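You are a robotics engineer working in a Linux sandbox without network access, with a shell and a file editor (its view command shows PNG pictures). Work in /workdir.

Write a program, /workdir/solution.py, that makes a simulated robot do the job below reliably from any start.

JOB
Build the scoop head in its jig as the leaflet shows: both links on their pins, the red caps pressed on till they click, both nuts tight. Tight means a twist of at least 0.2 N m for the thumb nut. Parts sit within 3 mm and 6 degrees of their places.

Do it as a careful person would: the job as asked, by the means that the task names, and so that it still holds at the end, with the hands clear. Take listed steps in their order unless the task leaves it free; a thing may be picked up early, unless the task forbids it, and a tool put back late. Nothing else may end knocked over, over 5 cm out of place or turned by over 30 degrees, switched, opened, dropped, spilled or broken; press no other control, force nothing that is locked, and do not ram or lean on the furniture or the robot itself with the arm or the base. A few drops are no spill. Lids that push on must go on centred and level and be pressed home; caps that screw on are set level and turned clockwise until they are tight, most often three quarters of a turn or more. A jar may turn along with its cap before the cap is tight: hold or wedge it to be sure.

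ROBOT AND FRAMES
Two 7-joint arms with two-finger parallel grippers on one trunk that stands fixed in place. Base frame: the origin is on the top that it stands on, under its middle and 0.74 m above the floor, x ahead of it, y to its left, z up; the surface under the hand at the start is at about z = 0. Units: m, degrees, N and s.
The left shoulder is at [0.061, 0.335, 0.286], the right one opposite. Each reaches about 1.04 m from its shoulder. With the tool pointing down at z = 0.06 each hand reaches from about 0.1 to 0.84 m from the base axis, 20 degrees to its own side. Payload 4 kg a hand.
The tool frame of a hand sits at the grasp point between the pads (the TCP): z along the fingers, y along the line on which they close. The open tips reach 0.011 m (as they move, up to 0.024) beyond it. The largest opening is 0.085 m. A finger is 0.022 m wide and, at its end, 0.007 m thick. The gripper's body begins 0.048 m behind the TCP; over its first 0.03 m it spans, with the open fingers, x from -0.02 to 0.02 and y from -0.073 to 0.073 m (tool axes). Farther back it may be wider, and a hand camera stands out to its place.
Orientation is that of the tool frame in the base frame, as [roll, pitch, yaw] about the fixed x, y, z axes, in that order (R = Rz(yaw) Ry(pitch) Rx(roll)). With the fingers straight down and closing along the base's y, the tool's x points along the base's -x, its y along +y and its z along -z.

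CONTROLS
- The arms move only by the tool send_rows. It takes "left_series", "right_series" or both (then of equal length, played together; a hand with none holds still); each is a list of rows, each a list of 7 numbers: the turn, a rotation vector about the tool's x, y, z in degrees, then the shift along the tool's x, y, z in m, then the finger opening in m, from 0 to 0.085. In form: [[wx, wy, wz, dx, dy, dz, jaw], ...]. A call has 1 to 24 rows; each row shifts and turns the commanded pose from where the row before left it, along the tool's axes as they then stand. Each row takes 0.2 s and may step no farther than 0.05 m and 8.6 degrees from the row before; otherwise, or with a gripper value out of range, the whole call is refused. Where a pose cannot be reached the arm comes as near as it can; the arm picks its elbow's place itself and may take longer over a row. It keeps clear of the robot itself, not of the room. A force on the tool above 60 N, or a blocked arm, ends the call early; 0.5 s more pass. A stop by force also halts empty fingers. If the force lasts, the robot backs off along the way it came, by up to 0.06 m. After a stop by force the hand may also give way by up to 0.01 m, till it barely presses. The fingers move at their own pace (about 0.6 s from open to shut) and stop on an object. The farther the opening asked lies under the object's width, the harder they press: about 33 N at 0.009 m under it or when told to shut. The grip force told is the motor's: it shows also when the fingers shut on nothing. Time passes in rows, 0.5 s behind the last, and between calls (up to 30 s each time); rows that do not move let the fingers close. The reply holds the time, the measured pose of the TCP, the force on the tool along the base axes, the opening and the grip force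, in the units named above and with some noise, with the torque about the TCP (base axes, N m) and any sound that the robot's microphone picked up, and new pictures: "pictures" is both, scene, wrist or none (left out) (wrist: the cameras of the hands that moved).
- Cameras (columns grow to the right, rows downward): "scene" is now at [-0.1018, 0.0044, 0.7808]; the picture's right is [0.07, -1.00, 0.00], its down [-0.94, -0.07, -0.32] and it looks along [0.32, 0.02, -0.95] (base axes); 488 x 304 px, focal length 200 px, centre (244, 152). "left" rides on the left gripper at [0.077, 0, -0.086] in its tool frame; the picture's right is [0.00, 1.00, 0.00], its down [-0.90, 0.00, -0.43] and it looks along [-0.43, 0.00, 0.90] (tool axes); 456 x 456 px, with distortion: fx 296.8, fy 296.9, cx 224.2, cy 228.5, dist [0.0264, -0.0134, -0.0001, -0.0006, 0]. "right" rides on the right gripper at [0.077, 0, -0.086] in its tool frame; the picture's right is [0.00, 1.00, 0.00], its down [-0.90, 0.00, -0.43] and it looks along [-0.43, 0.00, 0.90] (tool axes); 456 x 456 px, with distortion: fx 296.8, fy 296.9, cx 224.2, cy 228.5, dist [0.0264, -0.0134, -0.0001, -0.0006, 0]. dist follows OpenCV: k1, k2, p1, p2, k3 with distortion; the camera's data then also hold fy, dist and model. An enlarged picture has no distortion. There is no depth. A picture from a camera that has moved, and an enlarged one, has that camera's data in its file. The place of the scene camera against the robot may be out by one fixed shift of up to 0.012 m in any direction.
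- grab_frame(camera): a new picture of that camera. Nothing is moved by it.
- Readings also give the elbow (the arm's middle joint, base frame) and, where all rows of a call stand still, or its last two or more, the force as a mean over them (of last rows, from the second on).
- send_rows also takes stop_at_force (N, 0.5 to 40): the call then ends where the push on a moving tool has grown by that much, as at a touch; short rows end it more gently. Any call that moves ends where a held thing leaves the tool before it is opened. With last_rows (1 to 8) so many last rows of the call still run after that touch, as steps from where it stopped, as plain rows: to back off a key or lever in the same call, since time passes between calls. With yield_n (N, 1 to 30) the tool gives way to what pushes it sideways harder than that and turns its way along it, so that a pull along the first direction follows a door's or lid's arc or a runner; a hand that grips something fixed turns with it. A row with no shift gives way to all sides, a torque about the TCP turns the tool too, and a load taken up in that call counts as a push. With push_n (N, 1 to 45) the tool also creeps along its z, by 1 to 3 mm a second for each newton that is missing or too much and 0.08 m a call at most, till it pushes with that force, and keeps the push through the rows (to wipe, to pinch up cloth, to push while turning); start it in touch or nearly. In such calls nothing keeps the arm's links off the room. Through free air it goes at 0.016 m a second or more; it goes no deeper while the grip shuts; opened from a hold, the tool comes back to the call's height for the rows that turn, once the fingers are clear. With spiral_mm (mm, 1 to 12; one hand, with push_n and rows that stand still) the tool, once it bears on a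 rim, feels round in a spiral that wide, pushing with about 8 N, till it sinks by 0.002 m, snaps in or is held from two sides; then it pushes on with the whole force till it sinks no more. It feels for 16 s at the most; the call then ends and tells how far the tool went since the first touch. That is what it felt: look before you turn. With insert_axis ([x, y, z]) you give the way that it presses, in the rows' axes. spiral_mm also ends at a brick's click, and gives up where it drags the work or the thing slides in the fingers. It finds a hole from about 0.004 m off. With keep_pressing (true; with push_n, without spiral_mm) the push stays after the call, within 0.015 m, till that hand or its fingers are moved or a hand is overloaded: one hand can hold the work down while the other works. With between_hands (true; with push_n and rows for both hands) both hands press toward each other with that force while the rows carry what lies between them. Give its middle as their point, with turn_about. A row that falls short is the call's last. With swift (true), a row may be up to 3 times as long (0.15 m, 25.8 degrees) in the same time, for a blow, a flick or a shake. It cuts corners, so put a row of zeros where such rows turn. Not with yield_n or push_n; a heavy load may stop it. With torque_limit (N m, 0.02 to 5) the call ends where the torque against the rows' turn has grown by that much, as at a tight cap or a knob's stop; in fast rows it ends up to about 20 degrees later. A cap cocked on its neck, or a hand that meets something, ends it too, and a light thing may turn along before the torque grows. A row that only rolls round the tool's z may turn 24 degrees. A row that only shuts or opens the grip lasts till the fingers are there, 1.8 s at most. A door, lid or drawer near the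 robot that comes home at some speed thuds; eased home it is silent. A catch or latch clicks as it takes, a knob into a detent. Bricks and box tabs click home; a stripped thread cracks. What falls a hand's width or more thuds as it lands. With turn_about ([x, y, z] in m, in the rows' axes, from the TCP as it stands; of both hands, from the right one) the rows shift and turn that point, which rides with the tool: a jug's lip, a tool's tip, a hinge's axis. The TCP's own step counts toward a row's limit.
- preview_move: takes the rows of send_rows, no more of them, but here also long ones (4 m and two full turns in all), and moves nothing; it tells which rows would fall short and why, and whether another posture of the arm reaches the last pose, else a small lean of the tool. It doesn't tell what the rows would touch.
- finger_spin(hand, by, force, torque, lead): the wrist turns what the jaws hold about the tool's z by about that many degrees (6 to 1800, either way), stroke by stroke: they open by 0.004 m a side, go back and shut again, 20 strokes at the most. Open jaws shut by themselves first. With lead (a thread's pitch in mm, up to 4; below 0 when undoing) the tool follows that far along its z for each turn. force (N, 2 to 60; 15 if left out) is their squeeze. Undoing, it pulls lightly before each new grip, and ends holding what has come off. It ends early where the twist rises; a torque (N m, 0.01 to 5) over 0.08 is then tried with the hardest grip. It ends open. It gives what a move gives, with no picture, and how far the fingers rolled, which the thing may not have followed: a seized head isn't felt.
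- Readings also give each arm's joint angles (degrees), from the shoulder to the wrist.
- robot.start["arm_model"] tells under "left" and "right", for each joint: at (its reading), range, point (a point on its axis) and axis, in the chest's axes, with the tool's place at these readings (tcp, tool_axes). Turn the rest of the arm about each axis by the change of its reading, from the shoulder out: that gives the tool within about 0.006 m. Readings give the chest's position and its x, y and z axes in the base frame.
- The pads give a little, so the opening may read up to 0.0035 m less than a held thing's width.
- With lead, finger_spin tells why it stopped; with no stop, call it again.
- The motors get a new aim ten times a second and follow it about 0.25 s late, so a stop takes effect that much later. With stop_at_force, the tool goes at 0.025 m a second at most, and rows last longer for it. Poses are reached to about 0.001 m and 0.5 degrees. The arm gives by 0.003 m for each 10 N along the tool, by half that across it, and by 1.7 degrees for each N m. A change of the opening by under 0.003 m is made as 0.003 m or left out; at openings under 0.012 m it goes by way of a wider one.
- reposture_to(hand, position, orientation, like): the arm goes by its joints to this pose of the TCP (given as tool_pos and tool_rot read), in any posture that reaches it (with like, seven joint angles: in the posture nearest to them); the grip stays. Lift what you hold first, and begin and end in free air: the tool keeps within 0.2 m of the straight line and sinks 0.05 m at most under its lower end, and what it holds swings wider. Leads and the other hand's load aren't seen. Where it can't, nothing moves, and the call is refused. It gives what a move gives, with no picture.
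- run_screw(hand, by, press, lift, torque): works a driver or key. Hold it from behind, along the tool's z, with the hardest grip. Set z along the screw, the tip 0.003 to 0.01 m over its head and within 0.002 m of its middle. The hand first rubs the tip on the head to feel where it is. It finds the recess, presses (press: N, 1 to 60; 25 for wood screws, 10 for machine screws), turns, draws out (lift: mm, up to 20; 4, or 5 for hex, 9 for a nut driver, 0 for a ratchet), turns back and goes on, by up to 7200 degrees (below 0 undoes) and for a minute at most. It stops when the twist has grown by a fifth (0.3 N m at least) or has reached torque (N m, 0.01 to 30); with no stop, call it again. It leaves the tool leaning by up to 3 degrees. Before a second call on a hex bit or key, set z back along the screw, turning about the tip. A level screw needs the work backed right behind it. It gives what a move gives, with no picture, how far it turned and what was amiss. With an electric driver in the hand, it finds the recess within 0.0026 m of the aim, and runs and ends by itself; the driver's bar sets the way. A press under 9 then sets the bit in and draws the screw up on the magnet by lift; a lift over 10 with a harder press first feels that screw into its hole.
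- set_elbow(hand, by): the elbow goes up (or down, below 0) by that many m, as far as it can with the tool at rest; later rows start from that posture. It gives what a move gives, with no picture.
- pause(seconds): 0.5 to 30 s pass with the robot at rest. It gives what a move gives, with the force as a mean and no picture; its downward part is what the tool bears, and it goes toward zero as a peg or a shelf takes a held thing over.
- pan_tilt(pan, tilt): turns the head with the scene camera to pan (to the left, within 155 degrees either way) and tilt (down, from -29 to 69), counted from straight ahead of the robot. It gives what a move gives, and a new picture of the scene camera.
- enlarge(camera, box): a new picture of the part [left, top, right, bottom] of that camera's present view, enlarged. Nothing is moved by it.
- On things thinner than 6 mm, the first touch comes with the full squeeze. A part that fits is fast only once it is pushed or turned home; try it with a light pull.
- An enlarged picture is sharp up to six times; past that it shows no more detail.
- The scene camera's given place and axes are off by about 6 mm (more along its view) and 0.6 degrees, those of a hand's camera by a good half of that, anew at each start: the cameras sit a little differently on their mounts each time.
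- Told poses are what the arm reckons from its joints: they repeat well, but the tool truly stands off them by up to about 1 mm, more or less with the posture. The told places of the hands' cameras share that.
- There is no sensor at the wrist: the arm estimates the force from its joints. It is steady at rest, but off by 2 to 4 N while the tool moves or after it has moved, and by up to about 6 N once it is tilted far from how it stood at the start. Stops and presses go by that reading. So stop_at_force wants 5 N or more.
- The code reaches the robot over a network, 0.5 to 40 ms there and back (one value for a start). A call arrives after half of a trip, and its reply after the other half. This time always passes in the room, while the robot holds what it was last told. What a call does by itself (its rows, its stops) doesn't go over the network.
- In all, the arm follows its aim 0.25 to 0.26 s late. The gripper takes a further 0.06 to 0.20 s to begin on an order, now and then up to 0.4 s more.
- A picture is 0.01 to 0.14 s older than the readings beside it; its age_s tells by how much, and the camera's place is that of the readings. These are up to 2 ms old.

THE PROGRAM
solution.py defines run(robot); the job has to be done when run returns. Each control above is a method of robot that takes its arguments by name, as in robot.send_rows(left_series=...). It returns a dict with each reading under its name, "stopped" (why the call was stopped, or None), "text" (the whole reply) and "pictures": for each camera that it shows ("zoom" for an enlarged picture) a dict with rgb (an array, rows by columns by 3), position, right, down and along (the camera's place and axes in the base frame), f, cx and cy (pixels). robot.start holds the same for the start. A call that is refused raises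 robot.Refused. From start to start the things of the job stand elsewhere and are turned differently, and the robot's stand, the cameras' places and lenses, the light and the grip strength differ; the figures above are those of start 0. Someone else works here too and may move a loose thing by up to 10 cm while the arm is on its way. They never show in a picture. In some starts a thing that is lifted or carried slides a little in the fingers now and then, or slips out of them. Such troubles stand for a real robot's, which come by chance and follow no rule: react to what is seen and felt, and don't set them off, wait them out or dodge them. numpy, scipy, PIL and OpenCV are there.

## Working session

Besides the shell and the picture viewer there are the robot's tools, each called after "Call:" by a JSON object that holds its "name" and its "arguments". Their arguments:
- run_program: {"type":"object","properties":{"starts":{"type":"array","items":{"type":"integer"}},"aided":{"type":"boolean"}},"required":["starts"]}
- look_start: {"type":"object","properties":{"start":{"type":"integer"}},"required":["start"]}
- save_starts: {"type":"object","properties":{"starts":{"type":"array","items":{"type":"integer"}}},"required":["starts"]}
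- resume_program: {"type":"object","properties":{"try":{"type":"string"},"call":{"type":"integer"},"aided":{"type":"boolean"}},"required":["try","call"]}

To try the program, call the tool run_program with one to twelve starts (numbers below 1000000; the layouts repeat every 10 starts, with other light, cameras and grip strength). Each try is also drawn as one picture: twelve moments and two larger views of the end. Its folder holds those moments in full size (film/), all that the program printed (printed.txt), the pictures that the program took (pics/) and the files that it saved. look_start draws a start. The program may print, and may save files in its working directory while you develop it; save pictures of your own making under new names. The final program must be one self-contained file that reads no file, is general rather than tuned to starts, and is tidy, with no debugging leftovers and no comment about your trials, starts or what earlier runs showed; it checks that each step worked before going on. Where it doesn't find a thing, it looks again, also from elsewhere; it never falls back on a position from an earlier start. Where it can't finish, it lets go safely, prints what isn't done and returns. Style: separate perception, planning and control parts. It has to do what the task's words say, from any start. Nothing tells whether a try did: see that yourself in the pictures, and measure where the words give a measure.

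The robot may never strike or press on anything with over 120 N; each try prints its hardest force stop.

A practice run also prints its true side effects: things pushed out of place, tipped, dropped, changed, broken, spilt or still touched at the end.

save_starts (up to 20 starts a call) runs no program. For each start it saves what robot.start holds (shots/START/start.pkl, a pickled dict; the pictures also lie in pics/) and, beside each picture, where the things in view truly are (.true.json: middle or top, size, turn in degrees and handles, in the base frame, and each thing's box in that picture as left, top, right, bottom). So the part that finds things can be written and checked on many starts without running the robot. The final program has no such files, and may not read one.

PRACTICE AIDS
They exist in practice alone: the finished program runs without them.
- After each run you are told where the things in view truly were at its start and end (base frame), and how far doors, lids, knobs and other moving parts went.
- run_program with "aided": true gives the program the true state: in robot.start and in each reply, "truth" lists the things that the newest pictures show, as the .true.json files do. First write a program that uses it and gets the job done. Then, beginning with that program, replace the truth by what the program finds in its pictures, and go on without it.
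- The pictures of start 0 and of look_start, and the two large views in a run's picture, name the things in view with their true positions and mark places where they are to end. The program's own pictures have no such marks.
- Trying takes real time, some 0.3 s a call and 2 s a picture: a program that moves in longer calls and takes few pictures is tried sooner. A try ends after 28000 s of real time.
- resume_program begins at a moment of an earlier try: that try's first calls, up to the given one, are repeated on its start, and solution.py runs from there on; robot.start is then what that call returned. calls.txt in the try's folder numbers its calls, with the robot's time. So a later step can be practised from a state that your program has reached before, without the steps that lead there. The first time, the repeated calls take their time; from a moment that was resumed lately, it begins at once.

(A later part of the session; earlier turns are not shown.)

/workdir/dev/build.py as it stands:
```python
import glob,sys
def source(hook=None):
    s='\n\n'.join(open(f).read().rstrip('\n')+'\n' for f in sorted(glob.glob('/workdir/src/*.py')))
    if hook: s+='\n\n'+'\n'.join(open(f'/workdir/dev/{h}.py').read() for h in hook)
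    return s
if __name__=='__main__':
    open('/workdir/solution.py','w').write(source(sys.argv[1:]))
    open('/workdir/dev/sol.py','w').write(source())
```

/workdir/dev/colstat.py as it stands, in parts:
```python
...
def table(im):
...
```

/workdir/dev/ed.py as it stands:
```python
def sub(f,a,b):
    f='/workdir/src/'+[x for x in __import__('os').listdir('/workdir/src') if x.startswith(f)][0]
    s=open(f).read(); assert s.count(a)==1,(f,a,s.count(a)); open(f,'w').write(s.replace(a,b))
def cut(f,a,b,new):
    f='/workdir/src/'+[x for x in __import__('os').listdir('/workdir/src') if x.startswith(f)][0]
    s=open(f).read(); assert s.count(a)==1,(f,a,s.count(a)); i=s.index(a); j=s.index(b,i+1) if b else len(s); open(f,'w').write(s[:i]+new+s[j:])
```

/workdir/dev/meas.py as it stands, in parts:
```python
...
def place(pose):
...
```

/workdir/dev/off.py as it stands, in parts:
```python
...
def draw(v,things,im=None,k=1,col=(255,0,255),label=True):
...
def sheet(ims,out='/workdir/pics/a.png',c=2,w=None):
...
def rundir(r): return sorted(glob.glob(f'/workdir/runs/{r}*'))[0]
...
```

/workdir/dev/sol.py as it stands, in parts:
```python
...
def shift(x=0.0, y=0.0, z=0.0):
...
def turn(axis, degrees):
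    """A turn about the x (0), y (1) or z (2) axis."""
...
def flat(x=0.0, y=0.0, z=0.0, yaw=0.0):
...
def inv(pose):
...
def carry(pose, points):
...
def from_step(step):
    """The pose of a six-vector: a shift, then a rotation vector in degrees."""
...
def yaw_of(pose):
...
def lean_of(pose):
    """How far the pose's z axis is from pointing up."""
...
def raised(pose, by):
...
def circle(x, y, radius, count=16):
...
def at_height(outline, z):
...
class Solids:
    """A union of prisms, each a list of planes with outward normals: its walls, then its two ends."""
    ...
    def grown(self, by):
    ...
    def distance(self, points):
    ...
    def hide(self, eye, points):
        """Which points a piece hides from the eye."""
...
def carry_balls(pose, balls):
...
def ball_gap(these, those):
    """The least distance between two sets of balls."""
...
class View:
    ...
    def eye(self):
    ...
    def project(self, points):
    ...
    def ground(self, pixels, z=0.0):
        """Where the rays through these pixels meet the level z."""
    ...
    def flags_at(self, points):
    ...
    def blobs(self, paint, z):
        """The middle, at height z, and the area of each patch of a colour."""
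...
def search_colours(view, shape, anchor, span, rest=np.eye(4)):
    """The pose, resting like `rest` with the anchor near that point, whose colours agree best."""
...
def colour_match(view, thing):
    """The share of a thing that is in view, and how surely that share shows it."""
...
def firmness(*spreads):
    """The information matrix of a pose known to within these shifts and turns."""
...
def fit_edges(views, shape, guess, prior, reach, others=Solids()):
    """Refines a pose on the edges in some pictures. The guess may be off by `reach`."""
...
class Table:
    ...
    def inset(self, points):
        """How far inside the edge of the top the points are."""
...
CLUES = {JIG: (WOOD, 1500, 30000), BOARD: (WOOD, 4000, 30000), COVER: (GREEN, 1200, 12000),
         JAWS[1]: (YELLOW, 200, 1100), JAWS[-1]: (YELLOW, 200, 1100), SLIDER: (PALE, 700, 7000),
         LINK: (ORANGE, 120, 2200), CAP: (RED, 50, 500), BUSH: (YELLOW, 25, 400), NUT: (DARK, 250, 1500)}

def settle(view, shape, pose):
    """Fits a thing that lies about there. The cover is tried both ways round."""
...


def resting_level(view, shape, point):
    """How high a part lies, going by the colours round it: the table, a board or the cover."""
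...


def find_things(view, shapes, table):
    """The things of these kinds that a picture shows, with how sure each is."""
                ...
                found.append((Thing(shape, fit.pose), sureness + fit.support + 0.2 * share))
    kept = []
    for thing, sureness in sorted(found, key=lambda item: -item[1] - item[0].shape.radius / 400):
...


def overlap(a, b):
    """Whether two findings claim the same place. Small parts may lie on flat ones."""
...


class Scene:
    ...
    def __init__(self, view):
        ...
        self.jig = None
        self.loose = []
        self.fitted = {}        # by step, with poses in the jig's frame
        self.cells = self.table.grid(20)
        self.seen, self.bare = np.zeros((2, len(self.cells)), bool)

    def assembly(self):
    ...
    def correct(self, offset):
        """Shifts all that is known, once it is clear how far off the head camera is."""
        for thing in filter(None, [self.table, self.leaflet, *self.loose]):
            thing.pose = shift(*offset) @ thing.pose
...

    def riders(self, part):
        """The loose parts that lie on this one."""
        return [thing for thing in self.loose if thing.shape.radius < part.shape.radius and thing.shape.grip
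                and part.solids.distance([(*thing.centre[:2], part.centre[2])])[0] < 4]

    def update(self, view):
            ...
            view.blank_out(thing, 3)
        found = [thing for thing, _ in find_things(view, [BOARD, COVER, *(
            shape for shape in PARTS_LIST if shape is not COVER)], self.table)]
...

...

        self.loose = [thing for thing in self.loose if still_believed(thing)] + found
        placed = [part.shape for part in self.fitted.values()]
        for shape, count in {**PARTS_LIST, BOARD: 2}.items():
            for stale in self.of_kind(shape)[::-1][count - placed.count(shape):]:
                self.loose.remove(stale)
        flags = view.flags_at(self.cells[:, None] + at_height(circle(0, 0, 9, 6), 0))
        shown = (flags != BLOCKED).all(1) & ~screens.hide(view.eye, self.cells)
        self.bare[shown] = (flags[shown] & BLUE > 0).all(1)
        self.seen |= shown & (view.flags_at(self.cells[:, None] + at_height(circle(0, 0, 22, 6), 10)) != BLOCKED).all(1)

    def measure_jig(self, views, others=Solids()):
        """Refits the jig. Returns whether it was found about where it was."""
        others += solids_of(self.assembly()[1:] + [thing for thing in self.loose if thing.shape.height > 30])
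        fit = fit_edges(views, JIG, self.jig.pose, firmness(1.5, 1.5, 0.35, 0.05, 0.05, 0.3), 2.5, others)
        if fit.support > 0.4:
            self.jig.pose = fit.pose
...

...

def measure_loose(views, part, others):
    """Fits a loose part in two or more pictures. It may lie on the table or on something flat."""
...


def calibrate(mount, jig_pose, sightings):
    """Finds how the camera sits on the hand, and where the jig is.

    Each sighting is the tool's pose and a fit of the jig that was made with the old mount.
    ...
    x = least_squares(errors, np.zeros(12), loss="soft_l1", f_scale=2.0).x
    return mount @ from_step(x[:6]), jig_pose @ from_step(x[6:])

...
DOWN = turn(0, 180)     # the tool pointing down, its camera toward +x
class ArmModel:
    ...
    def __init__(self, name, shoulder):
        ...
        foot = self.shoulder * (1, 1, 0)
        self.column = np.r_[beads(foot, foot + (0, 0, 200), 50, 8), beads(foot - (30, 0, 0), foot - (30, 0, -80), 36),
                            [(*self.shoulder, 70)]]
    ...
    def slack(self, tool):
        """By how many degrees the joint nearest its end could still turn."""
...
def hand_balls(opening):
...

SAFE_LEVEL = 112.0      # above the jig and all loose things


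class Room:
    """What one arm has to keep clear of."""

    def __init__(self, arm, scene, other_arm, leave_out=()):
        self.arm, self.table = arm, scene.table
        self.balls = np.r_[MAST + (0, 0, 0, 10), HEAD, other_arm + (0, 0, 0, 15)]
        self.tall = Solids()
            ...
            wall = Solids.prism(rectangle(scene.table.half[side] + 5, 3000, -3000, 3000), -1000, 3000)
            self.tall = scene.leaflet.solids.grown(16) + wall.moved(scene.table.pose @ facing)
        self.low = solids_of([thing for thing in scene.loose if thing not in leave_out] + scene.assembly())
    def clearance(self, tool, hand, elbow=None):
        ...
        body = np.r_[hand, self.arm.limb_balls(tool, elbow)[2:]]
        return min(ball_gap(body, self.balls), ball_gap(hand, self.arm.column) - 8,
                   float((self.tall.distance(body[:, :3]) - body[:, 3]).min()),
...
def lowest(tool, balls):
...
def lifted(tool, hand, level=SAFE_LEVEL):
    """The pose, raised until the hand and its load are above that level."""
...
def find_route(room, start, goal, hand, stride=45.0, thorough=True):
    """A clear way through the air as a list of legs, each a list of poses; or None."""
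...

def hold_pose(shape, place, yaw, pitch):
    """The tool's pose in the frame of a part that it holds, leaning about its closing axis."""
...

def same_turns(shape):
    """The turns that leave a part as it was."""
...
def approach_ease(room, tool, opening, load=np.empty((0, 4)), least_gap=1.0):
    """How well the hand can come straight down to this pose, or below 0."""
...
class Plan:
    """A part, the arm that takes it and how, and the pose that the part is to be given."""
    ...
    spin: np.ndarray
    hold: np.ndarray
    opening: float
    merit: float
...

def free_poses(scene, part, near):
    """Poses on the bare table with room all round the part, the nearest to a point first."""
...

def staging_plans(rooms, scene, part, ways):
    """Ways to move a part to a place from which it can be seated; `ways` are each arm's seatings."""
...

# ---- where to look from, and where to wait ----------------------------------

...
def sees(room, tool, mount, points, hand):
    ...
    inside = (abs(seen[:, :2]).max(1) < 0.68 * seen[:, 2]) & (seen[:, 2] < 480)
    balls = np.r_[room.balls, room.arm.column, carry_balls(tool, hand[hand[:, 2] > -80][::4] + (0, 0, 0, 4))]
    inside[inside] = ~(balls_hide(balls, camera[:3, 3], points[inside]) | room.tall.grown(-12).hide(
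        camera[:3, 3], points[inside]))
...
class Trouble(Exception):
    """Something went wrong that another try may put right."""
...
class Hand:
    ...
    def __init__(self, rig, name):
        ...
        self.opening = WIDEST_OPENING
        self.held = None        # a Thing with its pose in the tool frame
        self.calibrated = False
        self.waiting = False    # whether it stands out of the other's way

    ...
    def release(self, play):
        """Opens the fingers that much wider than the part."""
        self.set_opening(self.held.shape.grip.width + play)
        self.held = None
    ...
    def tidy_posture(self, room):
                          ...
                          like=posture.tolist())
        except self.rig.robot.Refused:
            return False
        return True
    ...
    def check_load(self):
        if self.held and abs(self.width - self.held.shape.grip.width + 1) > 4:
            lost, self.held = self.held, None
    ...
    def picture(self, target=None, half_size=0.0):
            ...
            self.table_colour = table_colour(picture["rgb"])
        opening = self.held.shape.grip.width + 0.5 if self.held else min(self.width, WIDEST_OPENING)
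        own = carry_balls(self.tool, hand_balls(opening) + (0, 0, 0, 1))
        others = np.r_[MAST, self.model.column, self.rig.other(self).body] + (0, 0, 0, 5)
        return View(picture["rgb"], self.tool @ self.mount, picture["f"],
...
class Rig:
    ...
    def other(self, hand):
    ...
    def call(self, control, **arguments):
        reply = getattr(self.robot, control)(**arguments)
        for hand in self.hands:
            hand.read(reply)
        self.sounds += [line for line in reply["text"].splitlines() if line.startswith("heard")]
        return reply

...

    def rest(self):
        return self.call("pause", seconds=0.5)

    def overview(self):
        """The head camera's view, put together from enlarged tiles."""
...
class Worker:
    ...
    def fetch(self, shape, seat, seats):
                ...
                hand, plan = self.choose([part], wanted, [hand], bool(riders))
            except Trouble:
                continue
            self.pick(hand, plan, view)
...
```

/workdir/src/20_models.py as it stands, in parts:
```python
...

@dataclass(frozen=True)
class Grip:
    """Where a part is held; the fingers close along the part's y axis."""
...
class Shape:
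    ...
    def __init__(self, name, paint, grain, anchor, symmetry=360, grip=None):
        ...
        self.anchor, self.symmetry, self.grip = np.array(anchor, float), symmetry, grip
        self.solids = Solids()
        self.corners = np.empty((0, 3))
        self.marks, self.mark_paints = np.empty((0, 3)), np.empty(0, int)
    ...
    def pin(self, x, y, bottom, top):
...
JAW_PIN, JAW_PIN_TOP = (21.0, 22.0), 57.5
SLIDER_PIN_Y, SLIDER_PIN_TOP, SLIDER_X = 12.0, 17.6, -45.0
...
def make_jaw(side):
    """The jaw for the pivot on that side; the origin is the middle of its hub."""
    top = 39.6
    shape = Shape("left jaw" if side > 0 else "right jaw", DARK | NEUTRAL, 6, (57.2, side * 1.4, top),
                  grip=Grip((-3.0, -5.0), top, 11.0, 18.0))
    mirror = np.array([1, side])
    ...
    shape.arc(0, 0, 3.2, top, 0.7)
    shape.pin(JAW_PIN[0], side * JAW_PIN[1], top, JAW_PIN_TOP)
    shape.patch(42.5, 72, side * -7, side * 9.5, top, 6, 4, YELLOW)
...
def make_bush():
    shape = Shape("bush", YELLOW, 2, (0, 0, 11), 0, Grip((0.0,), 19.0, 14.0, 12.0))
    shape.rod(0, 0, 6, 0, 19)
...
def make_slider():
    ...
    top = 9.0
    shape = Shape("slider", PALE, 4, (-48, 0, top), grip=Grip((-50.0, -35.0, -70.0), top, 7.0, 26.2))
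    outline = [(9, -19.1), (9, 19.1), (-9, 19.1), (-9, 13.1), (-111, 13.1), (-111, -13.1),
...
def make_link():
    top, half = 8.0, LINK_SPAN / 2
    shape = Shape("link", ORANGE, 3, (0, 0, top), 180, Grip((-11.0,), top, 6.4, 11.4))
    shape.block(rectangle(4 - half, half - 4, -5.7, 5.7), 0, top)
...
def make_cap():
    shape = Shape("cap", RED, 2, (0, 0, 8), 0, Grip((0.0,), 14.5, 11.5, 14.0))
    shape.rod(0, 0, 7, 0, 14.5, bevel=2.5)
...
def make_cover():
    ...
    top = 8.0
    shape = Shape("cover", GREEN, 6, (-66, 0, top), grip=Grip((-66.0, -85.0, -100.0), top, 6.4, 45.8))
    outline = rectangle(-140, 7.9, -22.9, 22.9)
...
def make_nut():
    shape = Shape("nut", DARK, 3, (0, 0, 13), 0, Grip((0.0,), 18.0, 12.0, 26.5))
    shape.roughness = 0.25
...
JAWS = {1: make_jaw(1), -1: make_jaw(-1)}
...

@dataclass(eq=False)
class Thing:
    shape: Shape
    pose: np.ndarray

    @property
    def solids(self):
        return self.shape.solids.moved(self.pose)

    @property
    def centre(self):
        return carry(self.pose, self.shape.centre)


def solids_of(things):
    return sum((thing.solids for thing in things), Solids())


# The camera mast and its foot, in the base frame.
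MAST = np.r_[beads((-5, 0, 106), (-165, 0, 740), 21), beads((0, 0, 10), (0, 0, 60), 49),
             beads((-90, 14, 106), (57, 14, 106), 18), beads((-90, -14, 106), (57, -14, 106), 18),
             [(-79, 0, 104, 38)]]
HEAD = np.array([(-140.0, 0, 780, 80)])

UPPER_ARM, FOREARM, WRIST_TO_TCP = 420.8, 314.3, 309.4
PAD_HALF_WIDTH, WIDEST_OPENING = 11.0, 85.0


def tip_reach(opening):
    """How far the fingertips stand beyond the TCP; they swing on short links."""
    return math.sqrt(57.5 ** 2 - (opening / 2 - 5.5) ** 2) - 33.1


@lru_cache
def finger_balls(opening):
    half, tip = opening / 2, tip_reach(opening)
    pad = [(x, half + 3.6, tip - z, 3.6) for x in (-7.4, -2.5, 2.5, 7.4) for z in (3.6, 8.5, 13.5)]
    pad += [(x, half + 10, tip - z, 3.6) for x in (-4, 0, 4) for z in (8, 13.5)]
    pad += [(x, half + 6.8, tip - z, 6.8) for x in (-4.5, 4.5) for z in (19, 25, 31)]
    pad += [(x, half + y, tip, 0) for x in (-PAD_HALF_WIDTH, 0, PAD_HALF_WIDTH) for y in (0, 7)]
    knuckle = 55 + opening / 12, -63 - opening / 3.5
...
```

View /workdir/pics/a.png

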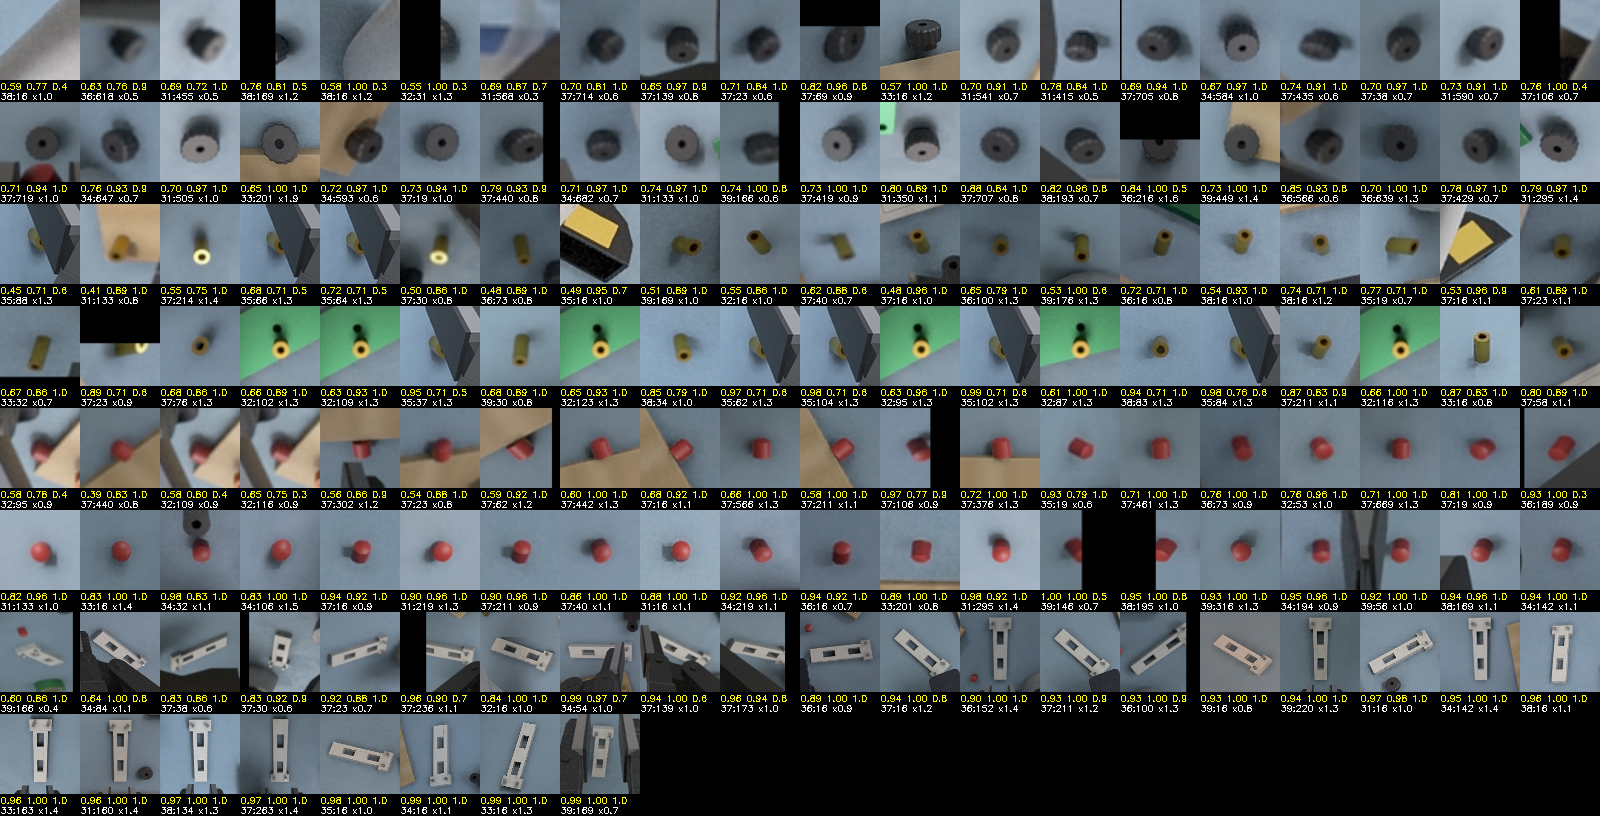

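```bash
cd /workdir/dev; cp -r ../src /workdir/dev/src_024; cat > _e.py <<'E'
from ed import *
# ---------------- models
cut('20','''@dataclass(frozen=True)
class Grip:''','''        self.solids = Solids()
        self.corners''','''ACROSS, ALL_ROUND = (0, 180), tuple(range(0, 360, 30))


@dataclass(frozen=True)
class Grip:
    """Where a part can be held."""
    spots: list             # x and y on the part, the best first
    top: float              # height of the part there
    depth: float            # how far the fingertips reach down from that
    width: float
    yaws: tuple = ACROSS    # at 0 the fingers close along the part's y axis


class Shape:
    """A rigid thing: its solid pieces, the edges it shows and its colours.

    Its frame lies on its underside with z up. `symmetry` is the least turn
    about z that leaves it the same, or 0 for a round thing. It is put into
    the jig by `grip`; the spare grips only serve to move it on the table.
    """

    def __init__(self, name, paint, grain, anchor, symmetry=360, grip=None, spare_grips=()):
        self.name, self.paint, self.grain, self.roughness = name, paint, grain, 0.12
        self.anchor, self.symmetry = np.array(anchor, float), symmetry
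        self.grip, self.spare_grips = grip, spare_grips
''')
sub('20','''    top = 39.6
''','''    top, pin = 39.6, (JAW_PIN[0], side * JAW_PIN[1])
''')
sub('20','''grip=Grip((-3.0, -5.0), top, 11.0, 18.0))''','''grip=Grip([(-3, 0), (-5, 0)], top, 11.0, 18.0),
                  spare_grips=[Grip([pin], JAW_PIN_TOP, 15.5, 6.0, ALL_ROUND)])''')
sub('20','shape.pin(JAW_PIN[0], side * JAW_PIN[1], top, JAW_PIN_TOP)','shape.pin(*pin, top, JAW_PIN_TOP)')
sub('20','Grip((0.0,), 19.0, 14.0, 12.0)','Grip([(0, 0)], 19.0, 14.0, 12.0)')
sub('20','Grip((0.0,), 14.5, 11.5, 14.0)','Grip([(0, 0)], 14.5, 11.5, 14.0)')
sub('20','Grip((0.0,), 18.0, 12.0, 26.5)','Grip([(0, 0)], 18.0, 12.0, 26.5)')
sub('20','''grip=Grip((-50.0, -35.0, -70.0), top, 7.0, 26.2))''','''grip=Grip([(-50, 0), (-35, 0), (-70, 0)], top, 7.0, 26.2),
                  spare_grips=[Grip([(-98, 0)], top, 7.0, 26.2), Grip([(0, 0)], top, 7.0, 38.2),
                               Grip([(0, SLIDER_PIN_Y), (0, -SLIDER_PIN_Y)], SLIDER_PIN_TOP, 7.5, 6.0, ALL_ROUND)])''')
sub('20','''Grip((-11.0,), top, 6.4, 11.4))''','''Grip([(-11, 0)], top, 6.4, 11.4),
                  [Grip([(half, 0)], top, 6.4, 13.6, ALL_ROUND)])''')
sub('20','''grip=Grip((-66.0, -85.0, -100.0), top, 6.4, 45.8))''','''grip=Grip([(-66, 0), (-85, 0), (-100, 0)], top, 6.4, 45.8),
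                  spare_grips=[Grip([(-40, 0), (-120, 0), (-12, 0)], top, 6.4, 45.8)])''')
sub('20','''def solids_of(things):''','''def tipped(shape, rotation):
    """The pose of a part that lies on the table, turned like that."""
    return raised(rotation, -carry(rotation, shape.corners)[:, 2].min())


def solids_of(things):''')
sub('20','''        return carry(self.pose, self.shape.centre)

''','''        return carry(self.pose, self.shape.centre)

    @property
    def toppled(self):
        return not self.shape.symmetry and lean_of(self.pose) > 8

''')
sub('40','(0, 0, 200), 50, 8)','(0, 0, 200), 47, 8)')

# ---------------- perception
cut('30','def settle(view, shape, pose):','def resting_level','''def either_way(shape, pose):
    """The cover's outline does not tell which way round it lies."""
    return [pose, pose @ shift(*shape.centre) @ turn(2, 180) @ shift(*-shape.centre)] if shape is COVER else [pose]


def best_fit(views, shape, guesses, prior, reach, others=Solids()):
    return max((fit_edges(views, shape, guess, prior, reach, others) for guess in guesses),
               key=lambda fit: fit.support)


''')
cut('30','def find_things(view, shapes, table):','    kept = []','''def identify(view, shape, point, rest):
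    """The thing that lies like `rest` where the picture shows that point, and how sure that is; or None."""
    point = view.ground(view.project(point), carry(rest, shape.anchor)[2])[0]
    pose = search_colours(view, shape, point, 0.4 * shape.radius, rest)
    share, sureness = colour_match(view, Thing(shape, pose))
    if share < 0.3 or sureness < 0.6:
        return None
    prior = firmness(5, 5, 1.5, 0.5, 0.5, 3 if shape.symmetry else 0.1)
    fit = best_fit([view], shape, either_way(shape, pose), prior, shape.grain)
    share, sureness = colour_match(view, Thing(shape, fit.pose))
    least_share, least_support = (0.45, 0.56) if shape in (NUT, SLIDER) else (0.3, 0.35)
    if share < least_share or sureness < 0.7 or fit.support < least_support:
        return None
    return Thing(shape, fit.pose), sureness + fit.support + 0.2 * share


def find_things(view, shapes, table):
    """The things of these kinds that a picture shows, with how sure each is."""
    found = []
    for shape in shapes:
        paint, least, most = CLUES[shape]
        for point, area in view.blobs(paint, shape.anchor[2]):
            if least < area < most and table.inset(point) > -20:
                level = 0.0 if shape in (JIG, BOARD, COVER) else resting_level(view, shape, point)
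                finding = identify(view, shape, point, shift(z=level))
                if not finding and not shape.symmetry:
                    finding = identify(view, shape, point, raised(tipped(shape, turn(1, 90)), level))
                found += [finding] if finding else []
''')
sub('30','''        self.loose = []
''','''        self.loose = []
        self.decoys = []        # what looked like a part from afar, but is none
''')
sub('30','''[self.table, self.leaflet, *self.loose]''','''[self.table, self.leaflet, *self.loose, *self.decoys]''')
sub('30','''        return [thing for thing in self.loose if thing.shape.radius < part.shape.radius and thing.shape.grip
                and part.solids''','''        return [thing for thing in self.loose if part.shape.symmetry and not thing.shape.symmetry
                and part.solids''')
cut('30','''        found = [thing for thing, _ in find_things(view, [BOARD''','''        flags = view.flags_at(self.cells[:, None] + at_height(circle(0, 0, 9''','''        placed = [part.shape for part in self.fitted.values()]
        wanted = [BOARD] + [shape for shape, count in PARTS_LIST.items() if placed.count(shape) < count]
        found = [thing for thing, _ in find_things(view, wanted, self.table)
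                 if not any(alike(thing, decoy) for decoy in self.decoys)]
        screens = solids_of(thing for thing in found if thing.shape.height > 20).grown(-1)

        def still_believed(old):
            if old.shape not in wanted or any(alike(new, old) or overlap(new, old) for new in found):
                return False
            points = np.r_[carry(old.pose, old.shape.marks), old.centre + at_height(circle(0, 0, 22, 12), 0)]
            return ((view.flags_at(points) == BLOCKED) | screens.hide(view.eye, points)).mean() > 0.05

        self.loose = [thing for thing in self.loose if still_believed(thing)] + found
''')
sub('30','''def overlap(a, b):''','''def alike(a, b):
    """Whether two findings are the same thing."""
    return a.shape is b.shape and math.dist(a.centre, b.centre) < 14 + a.shape.radius / 2


def overlap(a, b):''')
sub('30','''    def measure_jig(self''','''    def sight_jig(self, view, guesses):
        """Fits the jig in a picture from a camera that may sit some way off its place."""
        guesses = guesses + [search_colours(view, JIG, carry(self.jig.pose, JIG.anchor), 40)]
        guesses += [self.jig.pose @ shift(x) for x in (0, -12, 12)]
        return best_fit([view], JIG, guesses, firmness(8, 8, 8, 1, 1, 3), 8, solids_of(self.assembly()[1:]))

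    def measure_loose(self, views, part):
        """Refits a loose part in some close views. Returns whether it is there."""
        others = solids_of([thing for thing in self.loose if thing is not part and thing.shape is not BOARD
                            and not alike(thing, part)] + self.assembly()).grown(-1)
        fit = fit_loose(views, part, others)
        if fit.support > 0.6:
            part.pose = fit.pose
        return fit.support > 0.6

    def measure_jig(self''')
cut('30','def measure_loose(views, part, others):','def calibrate','''def fit_loose(views, part, others):
    """Fits a part that lies flat on the table or on something low, or else leans or has toppled."""
    shape, view = part.shape, views[0]

    def in_line(pose):
        """The pose, moved until the first view shows it where it shows the part."""
        centre = carry(pose, shape.centre)
        return shift(*view.ground(view.project(part.centre), centre[2])[0] - centre) @ pose

    levels = [part.pose[2, 3]] if part.centre[2] - shape.centre[2] > 20 else (0, 8, 15)[:2 + (shape is LINK)]
    spin = 3 if shape.symmetry else 0.1
    fit = best_fit(views, shape, [in_line(pose) for level in levels
                                  for pose in either_way(shape, flat(z=level, yaw=yaw_of(part.pose)))],
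                   firmness(3, 3, 0.8, 0.05, 0.05, spin), 3, others)
    if fit.support > 0.86:
        return fit
    guesses = [part.pose, fit.pose]
    if not shape.symmetry:
        turns = [turn(2, yaw) @ turn(1, tilt) for tilt in (25, 55, 90, 120) for yaw in range(0, 360, 30)]
        guesses += [in_line(raised(tipped(shape, rotation), 2)) for rotation in turns + [turn(1, 180)]]
    prior = firmness(3, 3, 3, 12, 12, spin)
    fits = sorted((fit_edges(views, shape, guess, prior, 3, others) for guess in guesses), key=lambda fit: -fit.support)
    askew = max((fit_edges(views, shape, fit.pose, prior, 1.5, others) for fit in fits[:6]),
                key=lambda fit: fit.support - lean_of(fit.pose) / 2000)
    return askew if askew.support > fit.support + 0.08 else fit


''')
sub('30','''    return mount @ from_step(x[:6]), jig_pose @ from_step(x[6:])''','''    mount, jig_pose = mount @ from_step(x[:6]), jig_pose @ from_step(x[6:])
    misses = [np.linalg.norm((inv(jig_pose) @ tool @ mount @ seen)[:3, 3]) for tool, seen, _ in terms]
    return (mount, jig_pose) if np.median(misses) < 1.5 else None''')
sub('30','''    """Finds how the camera sits on the hand, and where the jig is.
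''','''    """Finds how the camera sits on the hand, and where the jig is; None if the sightings disagree.
''')

# ---------------- planning
sub('50','''    """What one arm has to keep clear of."""

    def __init__(self, arm, scene, other_arm, leave_out=()):
        self.arm, self.table = arm, scene.table
        self.balls = np.r_[MAST + (0, 0, 0, 10), HEAD, other_arm + (0, 0, 0, 15)]''','''    """What one arm has to keep clear of, and by what margin."""

    def __init__(self, arm, scene, other_arm, margin, leave_out=()):
        self.arm, self.table, self.margin = arm, scene.table, margin
        self.balls = np.r_[MAST + (0, 0, 0, 0.6 * margin), HEAD, other_arm + (0, 0, 0, margin)]
        self.column = arm.column + (0, 0, 0, 0.7 * margin)''')
sub('50','scene.leaflet.solids.grown(16)','scene.leaflet.solids.grown(margin)')
sub('50','''ball_gap(hand, self.arm.column) - 8,''','''ball_gap(hand, self.column), lowest(tool, PALM) - self.margin,''')
sub('50','''SAFE_LEVEL = 112.0      # above the jig and all loose things
''','''SAFE_LEVEL = 112.0      # above the jig and all loose things
WIDE_MARGIN, NARROW_MARGIN = 16.0, 5.0
''')
cut('50','def hold_pose(shape, place','def same_turns','''@dataclass(eq=False)
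class Hold:
    """A way to hold a part."""
    pose: np.ndarray    # of the tool, in the part's frame
    width: float
    cost: float
    rest: np.ndarray    # of the part on the table, when it is let go


LEANS = [0] + [sign * lean for lean in (15, 25, 35, 45, 55, 62) for sign in (1, -1)]


def pinch(point, yaw, lean, rise, width):
    """The tool's pose with a point between the pads, `rise` above their lowest corner."""
    tip = tip_reach(width)
    x, z = 0.0, tip - rise
    if lean:
        # The middle of the level line across the pad.
        s, c = math.sin(math.radians(abs(lean))), math.cos(math.radians(lean))
        along_tip = min(2 * PAD_HALF_WIDTH, rise / s)
        x, z = np.sign(lean) * (PAD_HALF_WIDTH - along_tip / 2), tip - (2 * rise - along_tip * s) / c / 2
    return shift(*point) @ turn(2, yaw) @ turn(1, lean) @ DOWN @ shift(-x, 0, -z)


def holds(shape, grips, leans):
    """The ways to hold a part that stands upright; the tool leans about its closing axis."""
    spots = [(grip, spot) for grip in grips for spot in grip.spots]
    for (rank, (grip, spot)), lean in itertools.product(enumerate(spots), leans):
        for yaw in grip.yaws if shape.symmetry else [0]:
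            pose = pinch((*spot, grip.top - 0.4 * grip.depth), yaw, lean, 0.6 * grip.depth, grip.width)
            hand = carry_balls(pose, hand_balls(grip.width + (3 if grip is shape.grip else 8)))
            if (shape.solids.distance(hand[:, :3]) - hand[:, 3]).min() > 0:
                cost = 4 * rank + abs(lean) / 2 + 8 * (grip is not shape.grip) + 3 * (yaw and shape in JAWS.values())
                yield Hold(pose, grip.width, cost, np.eye(4))


def righting_holds(part):
    """The ways to take a toppled part so as to stand it up, or at least to lay it on its side."""
    shape, axis, width = part.shape, part.pose[:3, 2], part.shape.grip.width
    heading = math.degrees(math.atan2(axis[1], axis[0]))
    floor = carry(part.pose, shape.corners)[:, 2].min()
    for yaw, lean, (rank, (along, depth)) in itertools.product(
            range(0, 360, 30), LEANS, enumerate([(0.76, 6), (0.6, 6), (0.76, 3), (0.5, 3)])):
        point = carry(part.pose, (0, 0, along * shape.height))
        pose = inv(part.pose) @ pinch(point, heading + yaw, lean, min(depth, point[2] - floor - 1.5), width)
        if abs(pose[2, 1]) > 0.1:
            continue
        rests = [tipped(shape, from_step([0, 0, 0, *pose[:3, 1] * tilt])) for tilt in (0, 90, -90)]
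        for rest in [rest for rest in rests if lean_of(rest @ pose) > 123][:1]:
            fall = max(0.0, 0.5 - lowest(rest @ pose, finger_balls(width)))
            cost = 4 * rank + (lean ** 2 + (180 - lean_of(rest @ pose)) ** 2) / 200 + 35 * (rest is not rests[0])
            if fall < 7:
                yield Hold(pose, width, cost + fall, raised(rest, fall))


''')
cut('50','''    hold: np.ndarray
    opening''','def free_poses','''    hold: Hold
    opening: float
    merit: float
    goal: np.ndarray = None
    direct: bool = True     # whether the goal is the seat, or a better place to take the part from

    @property
    def grasp(self):
        return self.part.pose @ self.spin @ self.hold.pose

    @property
    def delivery(self):
        return self.goal @ self.hold.pose


def grasps(room, part, ways):
    """The plans with which this arm can take a part where it lies, by one of these holds."""
    for hold, spin in itertools.product(ways, [np.eye(4)] if part.toppled else same_turns(part.shape)):
        for play in (12, 6):
            ease = approach_ease(room, part.pose @ spin @ hold.pose, hold.width + play)
            if ease > 0:
                yield Plan(part, room.arm, spin, hold, hold.width + play, ease - hold.cost + play / 2)
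                break


def best_turn(room, shape, place, hold, play, least_gap):
    """How well a held part can be put down there, and the pose for it; a round one may be turned."""
    load = carry_balls(inv(hold.pose), shape.balls)
    poses = [place] if shape.symmetry else [place @ spin @ hold.rest for spin in same_turns(shape)]
    eases = [approach_ease(room, pose @ hold.pose, hold.width + play, load, least_gap) for pose in poses]
    return max(((ease + 0.05 * room.arm.slack(pose @ hold.pose) * (ease > 0), pose) for ease, pose in zip(eases, poses)),
               key=lambda item: item[0])


def seatings(room, shape, seat):
    """The upright holds with which this arm can seat a part, each with the part's pose for it."""
    found = [(hold, *best_turn(room, shape, seat, hold, 1, -0.6)) for hold in holds(shape, [shape.grip], [0])]
    return [(replace(hold, cost=hold.cost - ease), goal) for hold, ease, goal in found if ease > 0]


def direct_plans(room, part, ways):
    """The ways for this arm to take a part from above and put it straight in its seat."""
    for hold, goal in [] if part.toppled else ways:
        for plan in grasps(room, part, [hold]):
            yield replace(plan, goal=goal)


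''')
cut('50','def staging_plans','# ---- where to look from','''def staging_plans(rooms, scene, part, handy):
    """Ways to move a part to a place at which one of the arms can take it by one of its `handy` holds."""
    shape = part.shape
    ways = list(righting_holds(part) if part.toppled else holds(shape, [shape.grip, *shape.spare_grips], LEANS))
    options = [(room, plan) for room in rooms
               for plan in sorted(grasps(room, part, ways), key=lambda plan: -plan.merit)[:4]]
    options.sort(key=lambda option: -option[1].merit)

    def good_place(pose):
        return any(plan.merit > 18 for room, best in zip(rooms, handy)
                   for plan in grasps(room, Thing(shape, pose), [replace(hold, cost=0) for hold in best[:2]]))

    near = (2 * scene.jig.centre + part.centre) / 3
    places = list(itertools.islice(filter(good_place, free_poses(scene, part, near)), 40)) if options else []
    for room, plan in options:
        turns = (best_turn(room, shape, place, plan.hold, 8, 1) for place in places)
        for goal in itertools.islice((goal for ease, goal in turns if ease > 5), 2):
            yield replace(plan, goal=goal, direct=False)


def can_carry(room, plan):
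    hand = np.r_[hand_balls(plan.hold.width), carry_balls(inv(plan.hold.pose), plan.part.shape.balls)]
    return find_route(room, lifted(plan.grasp, hand), lifted(plan.delivery, hand), hand) is not None


''')
sub('50','''np.r_[room.balls, room.arm.column, carry''','''np.r_[room.balls, room.column, carry''')
sub('50','room.tall.grown(-12).hide','room.tall.grown(4 - room.margin).hide')

# ---------------- control
sub('60','''        self.held = None        # a Thing with its pose in the tool frame
''','''        self.held = None        # a Thing with its pose in the tool frame
        self.hold = None        # the way in which it was taken
''')
sub('60','self.held.shape.grip.width + play','self.hold.width + play')
sub('60','self.held.shape.grip.width + 1','self.hold.width + 1')
sub('60','self.held.shape.grip.width + 0.5','self.hold.width + 0.5')
sub('60','self.rig.other(self).body] + (0, 0, 0, 5)','self.rig.other(self).body] + (0, 0, 0, 3)')
sub('60','''        reply = getattr(self.robot, control)(**arguments)
''','''        try:
            reply = getattr(self.robot, control)(**arguments)
        except self.robot.Refused as refusal:
            raise Trouble(f"{control} was refused: {refusal}") from refusal
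''')
sub('60','''        except self.rig.robot.Refused:
''','''        except Trouble:
''')
sub('60','''    def rest(self):
        return self.call("pause", seconds=0.5)

''','')
E
python3 _e.py; cd ..; python3 dev/build.py; cd dev; cat > _t.py <<'E'
from off import *
ims=[]
for r,n in (('024_start37',379),('024_start37',445),('024_start37',464),('024_start37',672),('024_start37',393),('024_start38',301),('024_start34',317),('024_start31',353)):
    f=sorted(glob.glob(f'{rundir(r)}/st/{n:04d}_fit_*.pkl'))[0]
    ns,shape,guess,prior,reach,oth,pose=load(f); vs=[view(r,k) for k in ns]
    p=min((t for t,_ in find_things(vs[0],[shape],Table(np.eye(4),np.array([2e3,2e3])))),key=lambda t:math.dist(t.centre,carry(pose,shape.centre)))
    t=time.time();f=fit_loose(vs,p,Solids(oth));t=time.time()-t
    g=fit_loose(vs[1:],p,Solids(oth))
    ax=lambda p:f'{carry(p,shape.centre).round(1)} tilt {lean_of(p):.0f} head {math.degrees(math.atan2(p[1,2],p[0,2])):.0f}'
    print(r,n,ax(f.pose),round(f.support,2),f'{t:.1f}s | single',ax(g.pose),round(g.support,2))
    ims.append(draw(vs[1],[Thing(shape,f.pose)],label=False))
sheet(ims,c=4,w=330)
E
python3 _t.py
```

```text
024_start37 379 [260.  151.8   7. ] tilt 91 head 114 0.9 1.0s | single [259.9 152.1   6.8] tilt 90 head 114 0.99
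024_start37 445 [259.8 152.2   6.8] tilt 91 head 113 0.91 1.0s | single [259.8 152.2   6.8] tilt 90 head 113 0.98
024_start37 464 [247.9  -8.9   7.4] tilt 91 head 110 0.88 1.0s | single [248.3  -9.4   4.7] tilt 91 head -70 0.98
024_start37 672 [ 109.3 -127.7    6.7] tilt 91 head 120 0.85 1.0s | single [ 109.2 -127.1    5.9] tilt 90 head 120 0.94
024_start37 393 [ 457.5 -492.1    7.6] tilt 0 head -125 0.92 0.0s | single [ 457.8 -491.9    6.9] tilt 0 head -90 0.99
024_start38 301 [ 220.8 -357.7    3.4] tilt 0 head 177 0.81 0.2s | single [ 220.7 -357.3    3.4] tilt 0 head -170 0.92
024_start34 317 [ 353.9 -187.9    8.8] tilt 0 head 101 0.63 0.2s | single [ 351.8 -181.3    2.9] tilt 0 head 104 0.96
024_start31 353 [ 186.3 -446.2    3.6] tilt 0 head -146 0.74 0.2s | single [ 186.  -446.3    3.5] tilt 0 head 129 0.96
```

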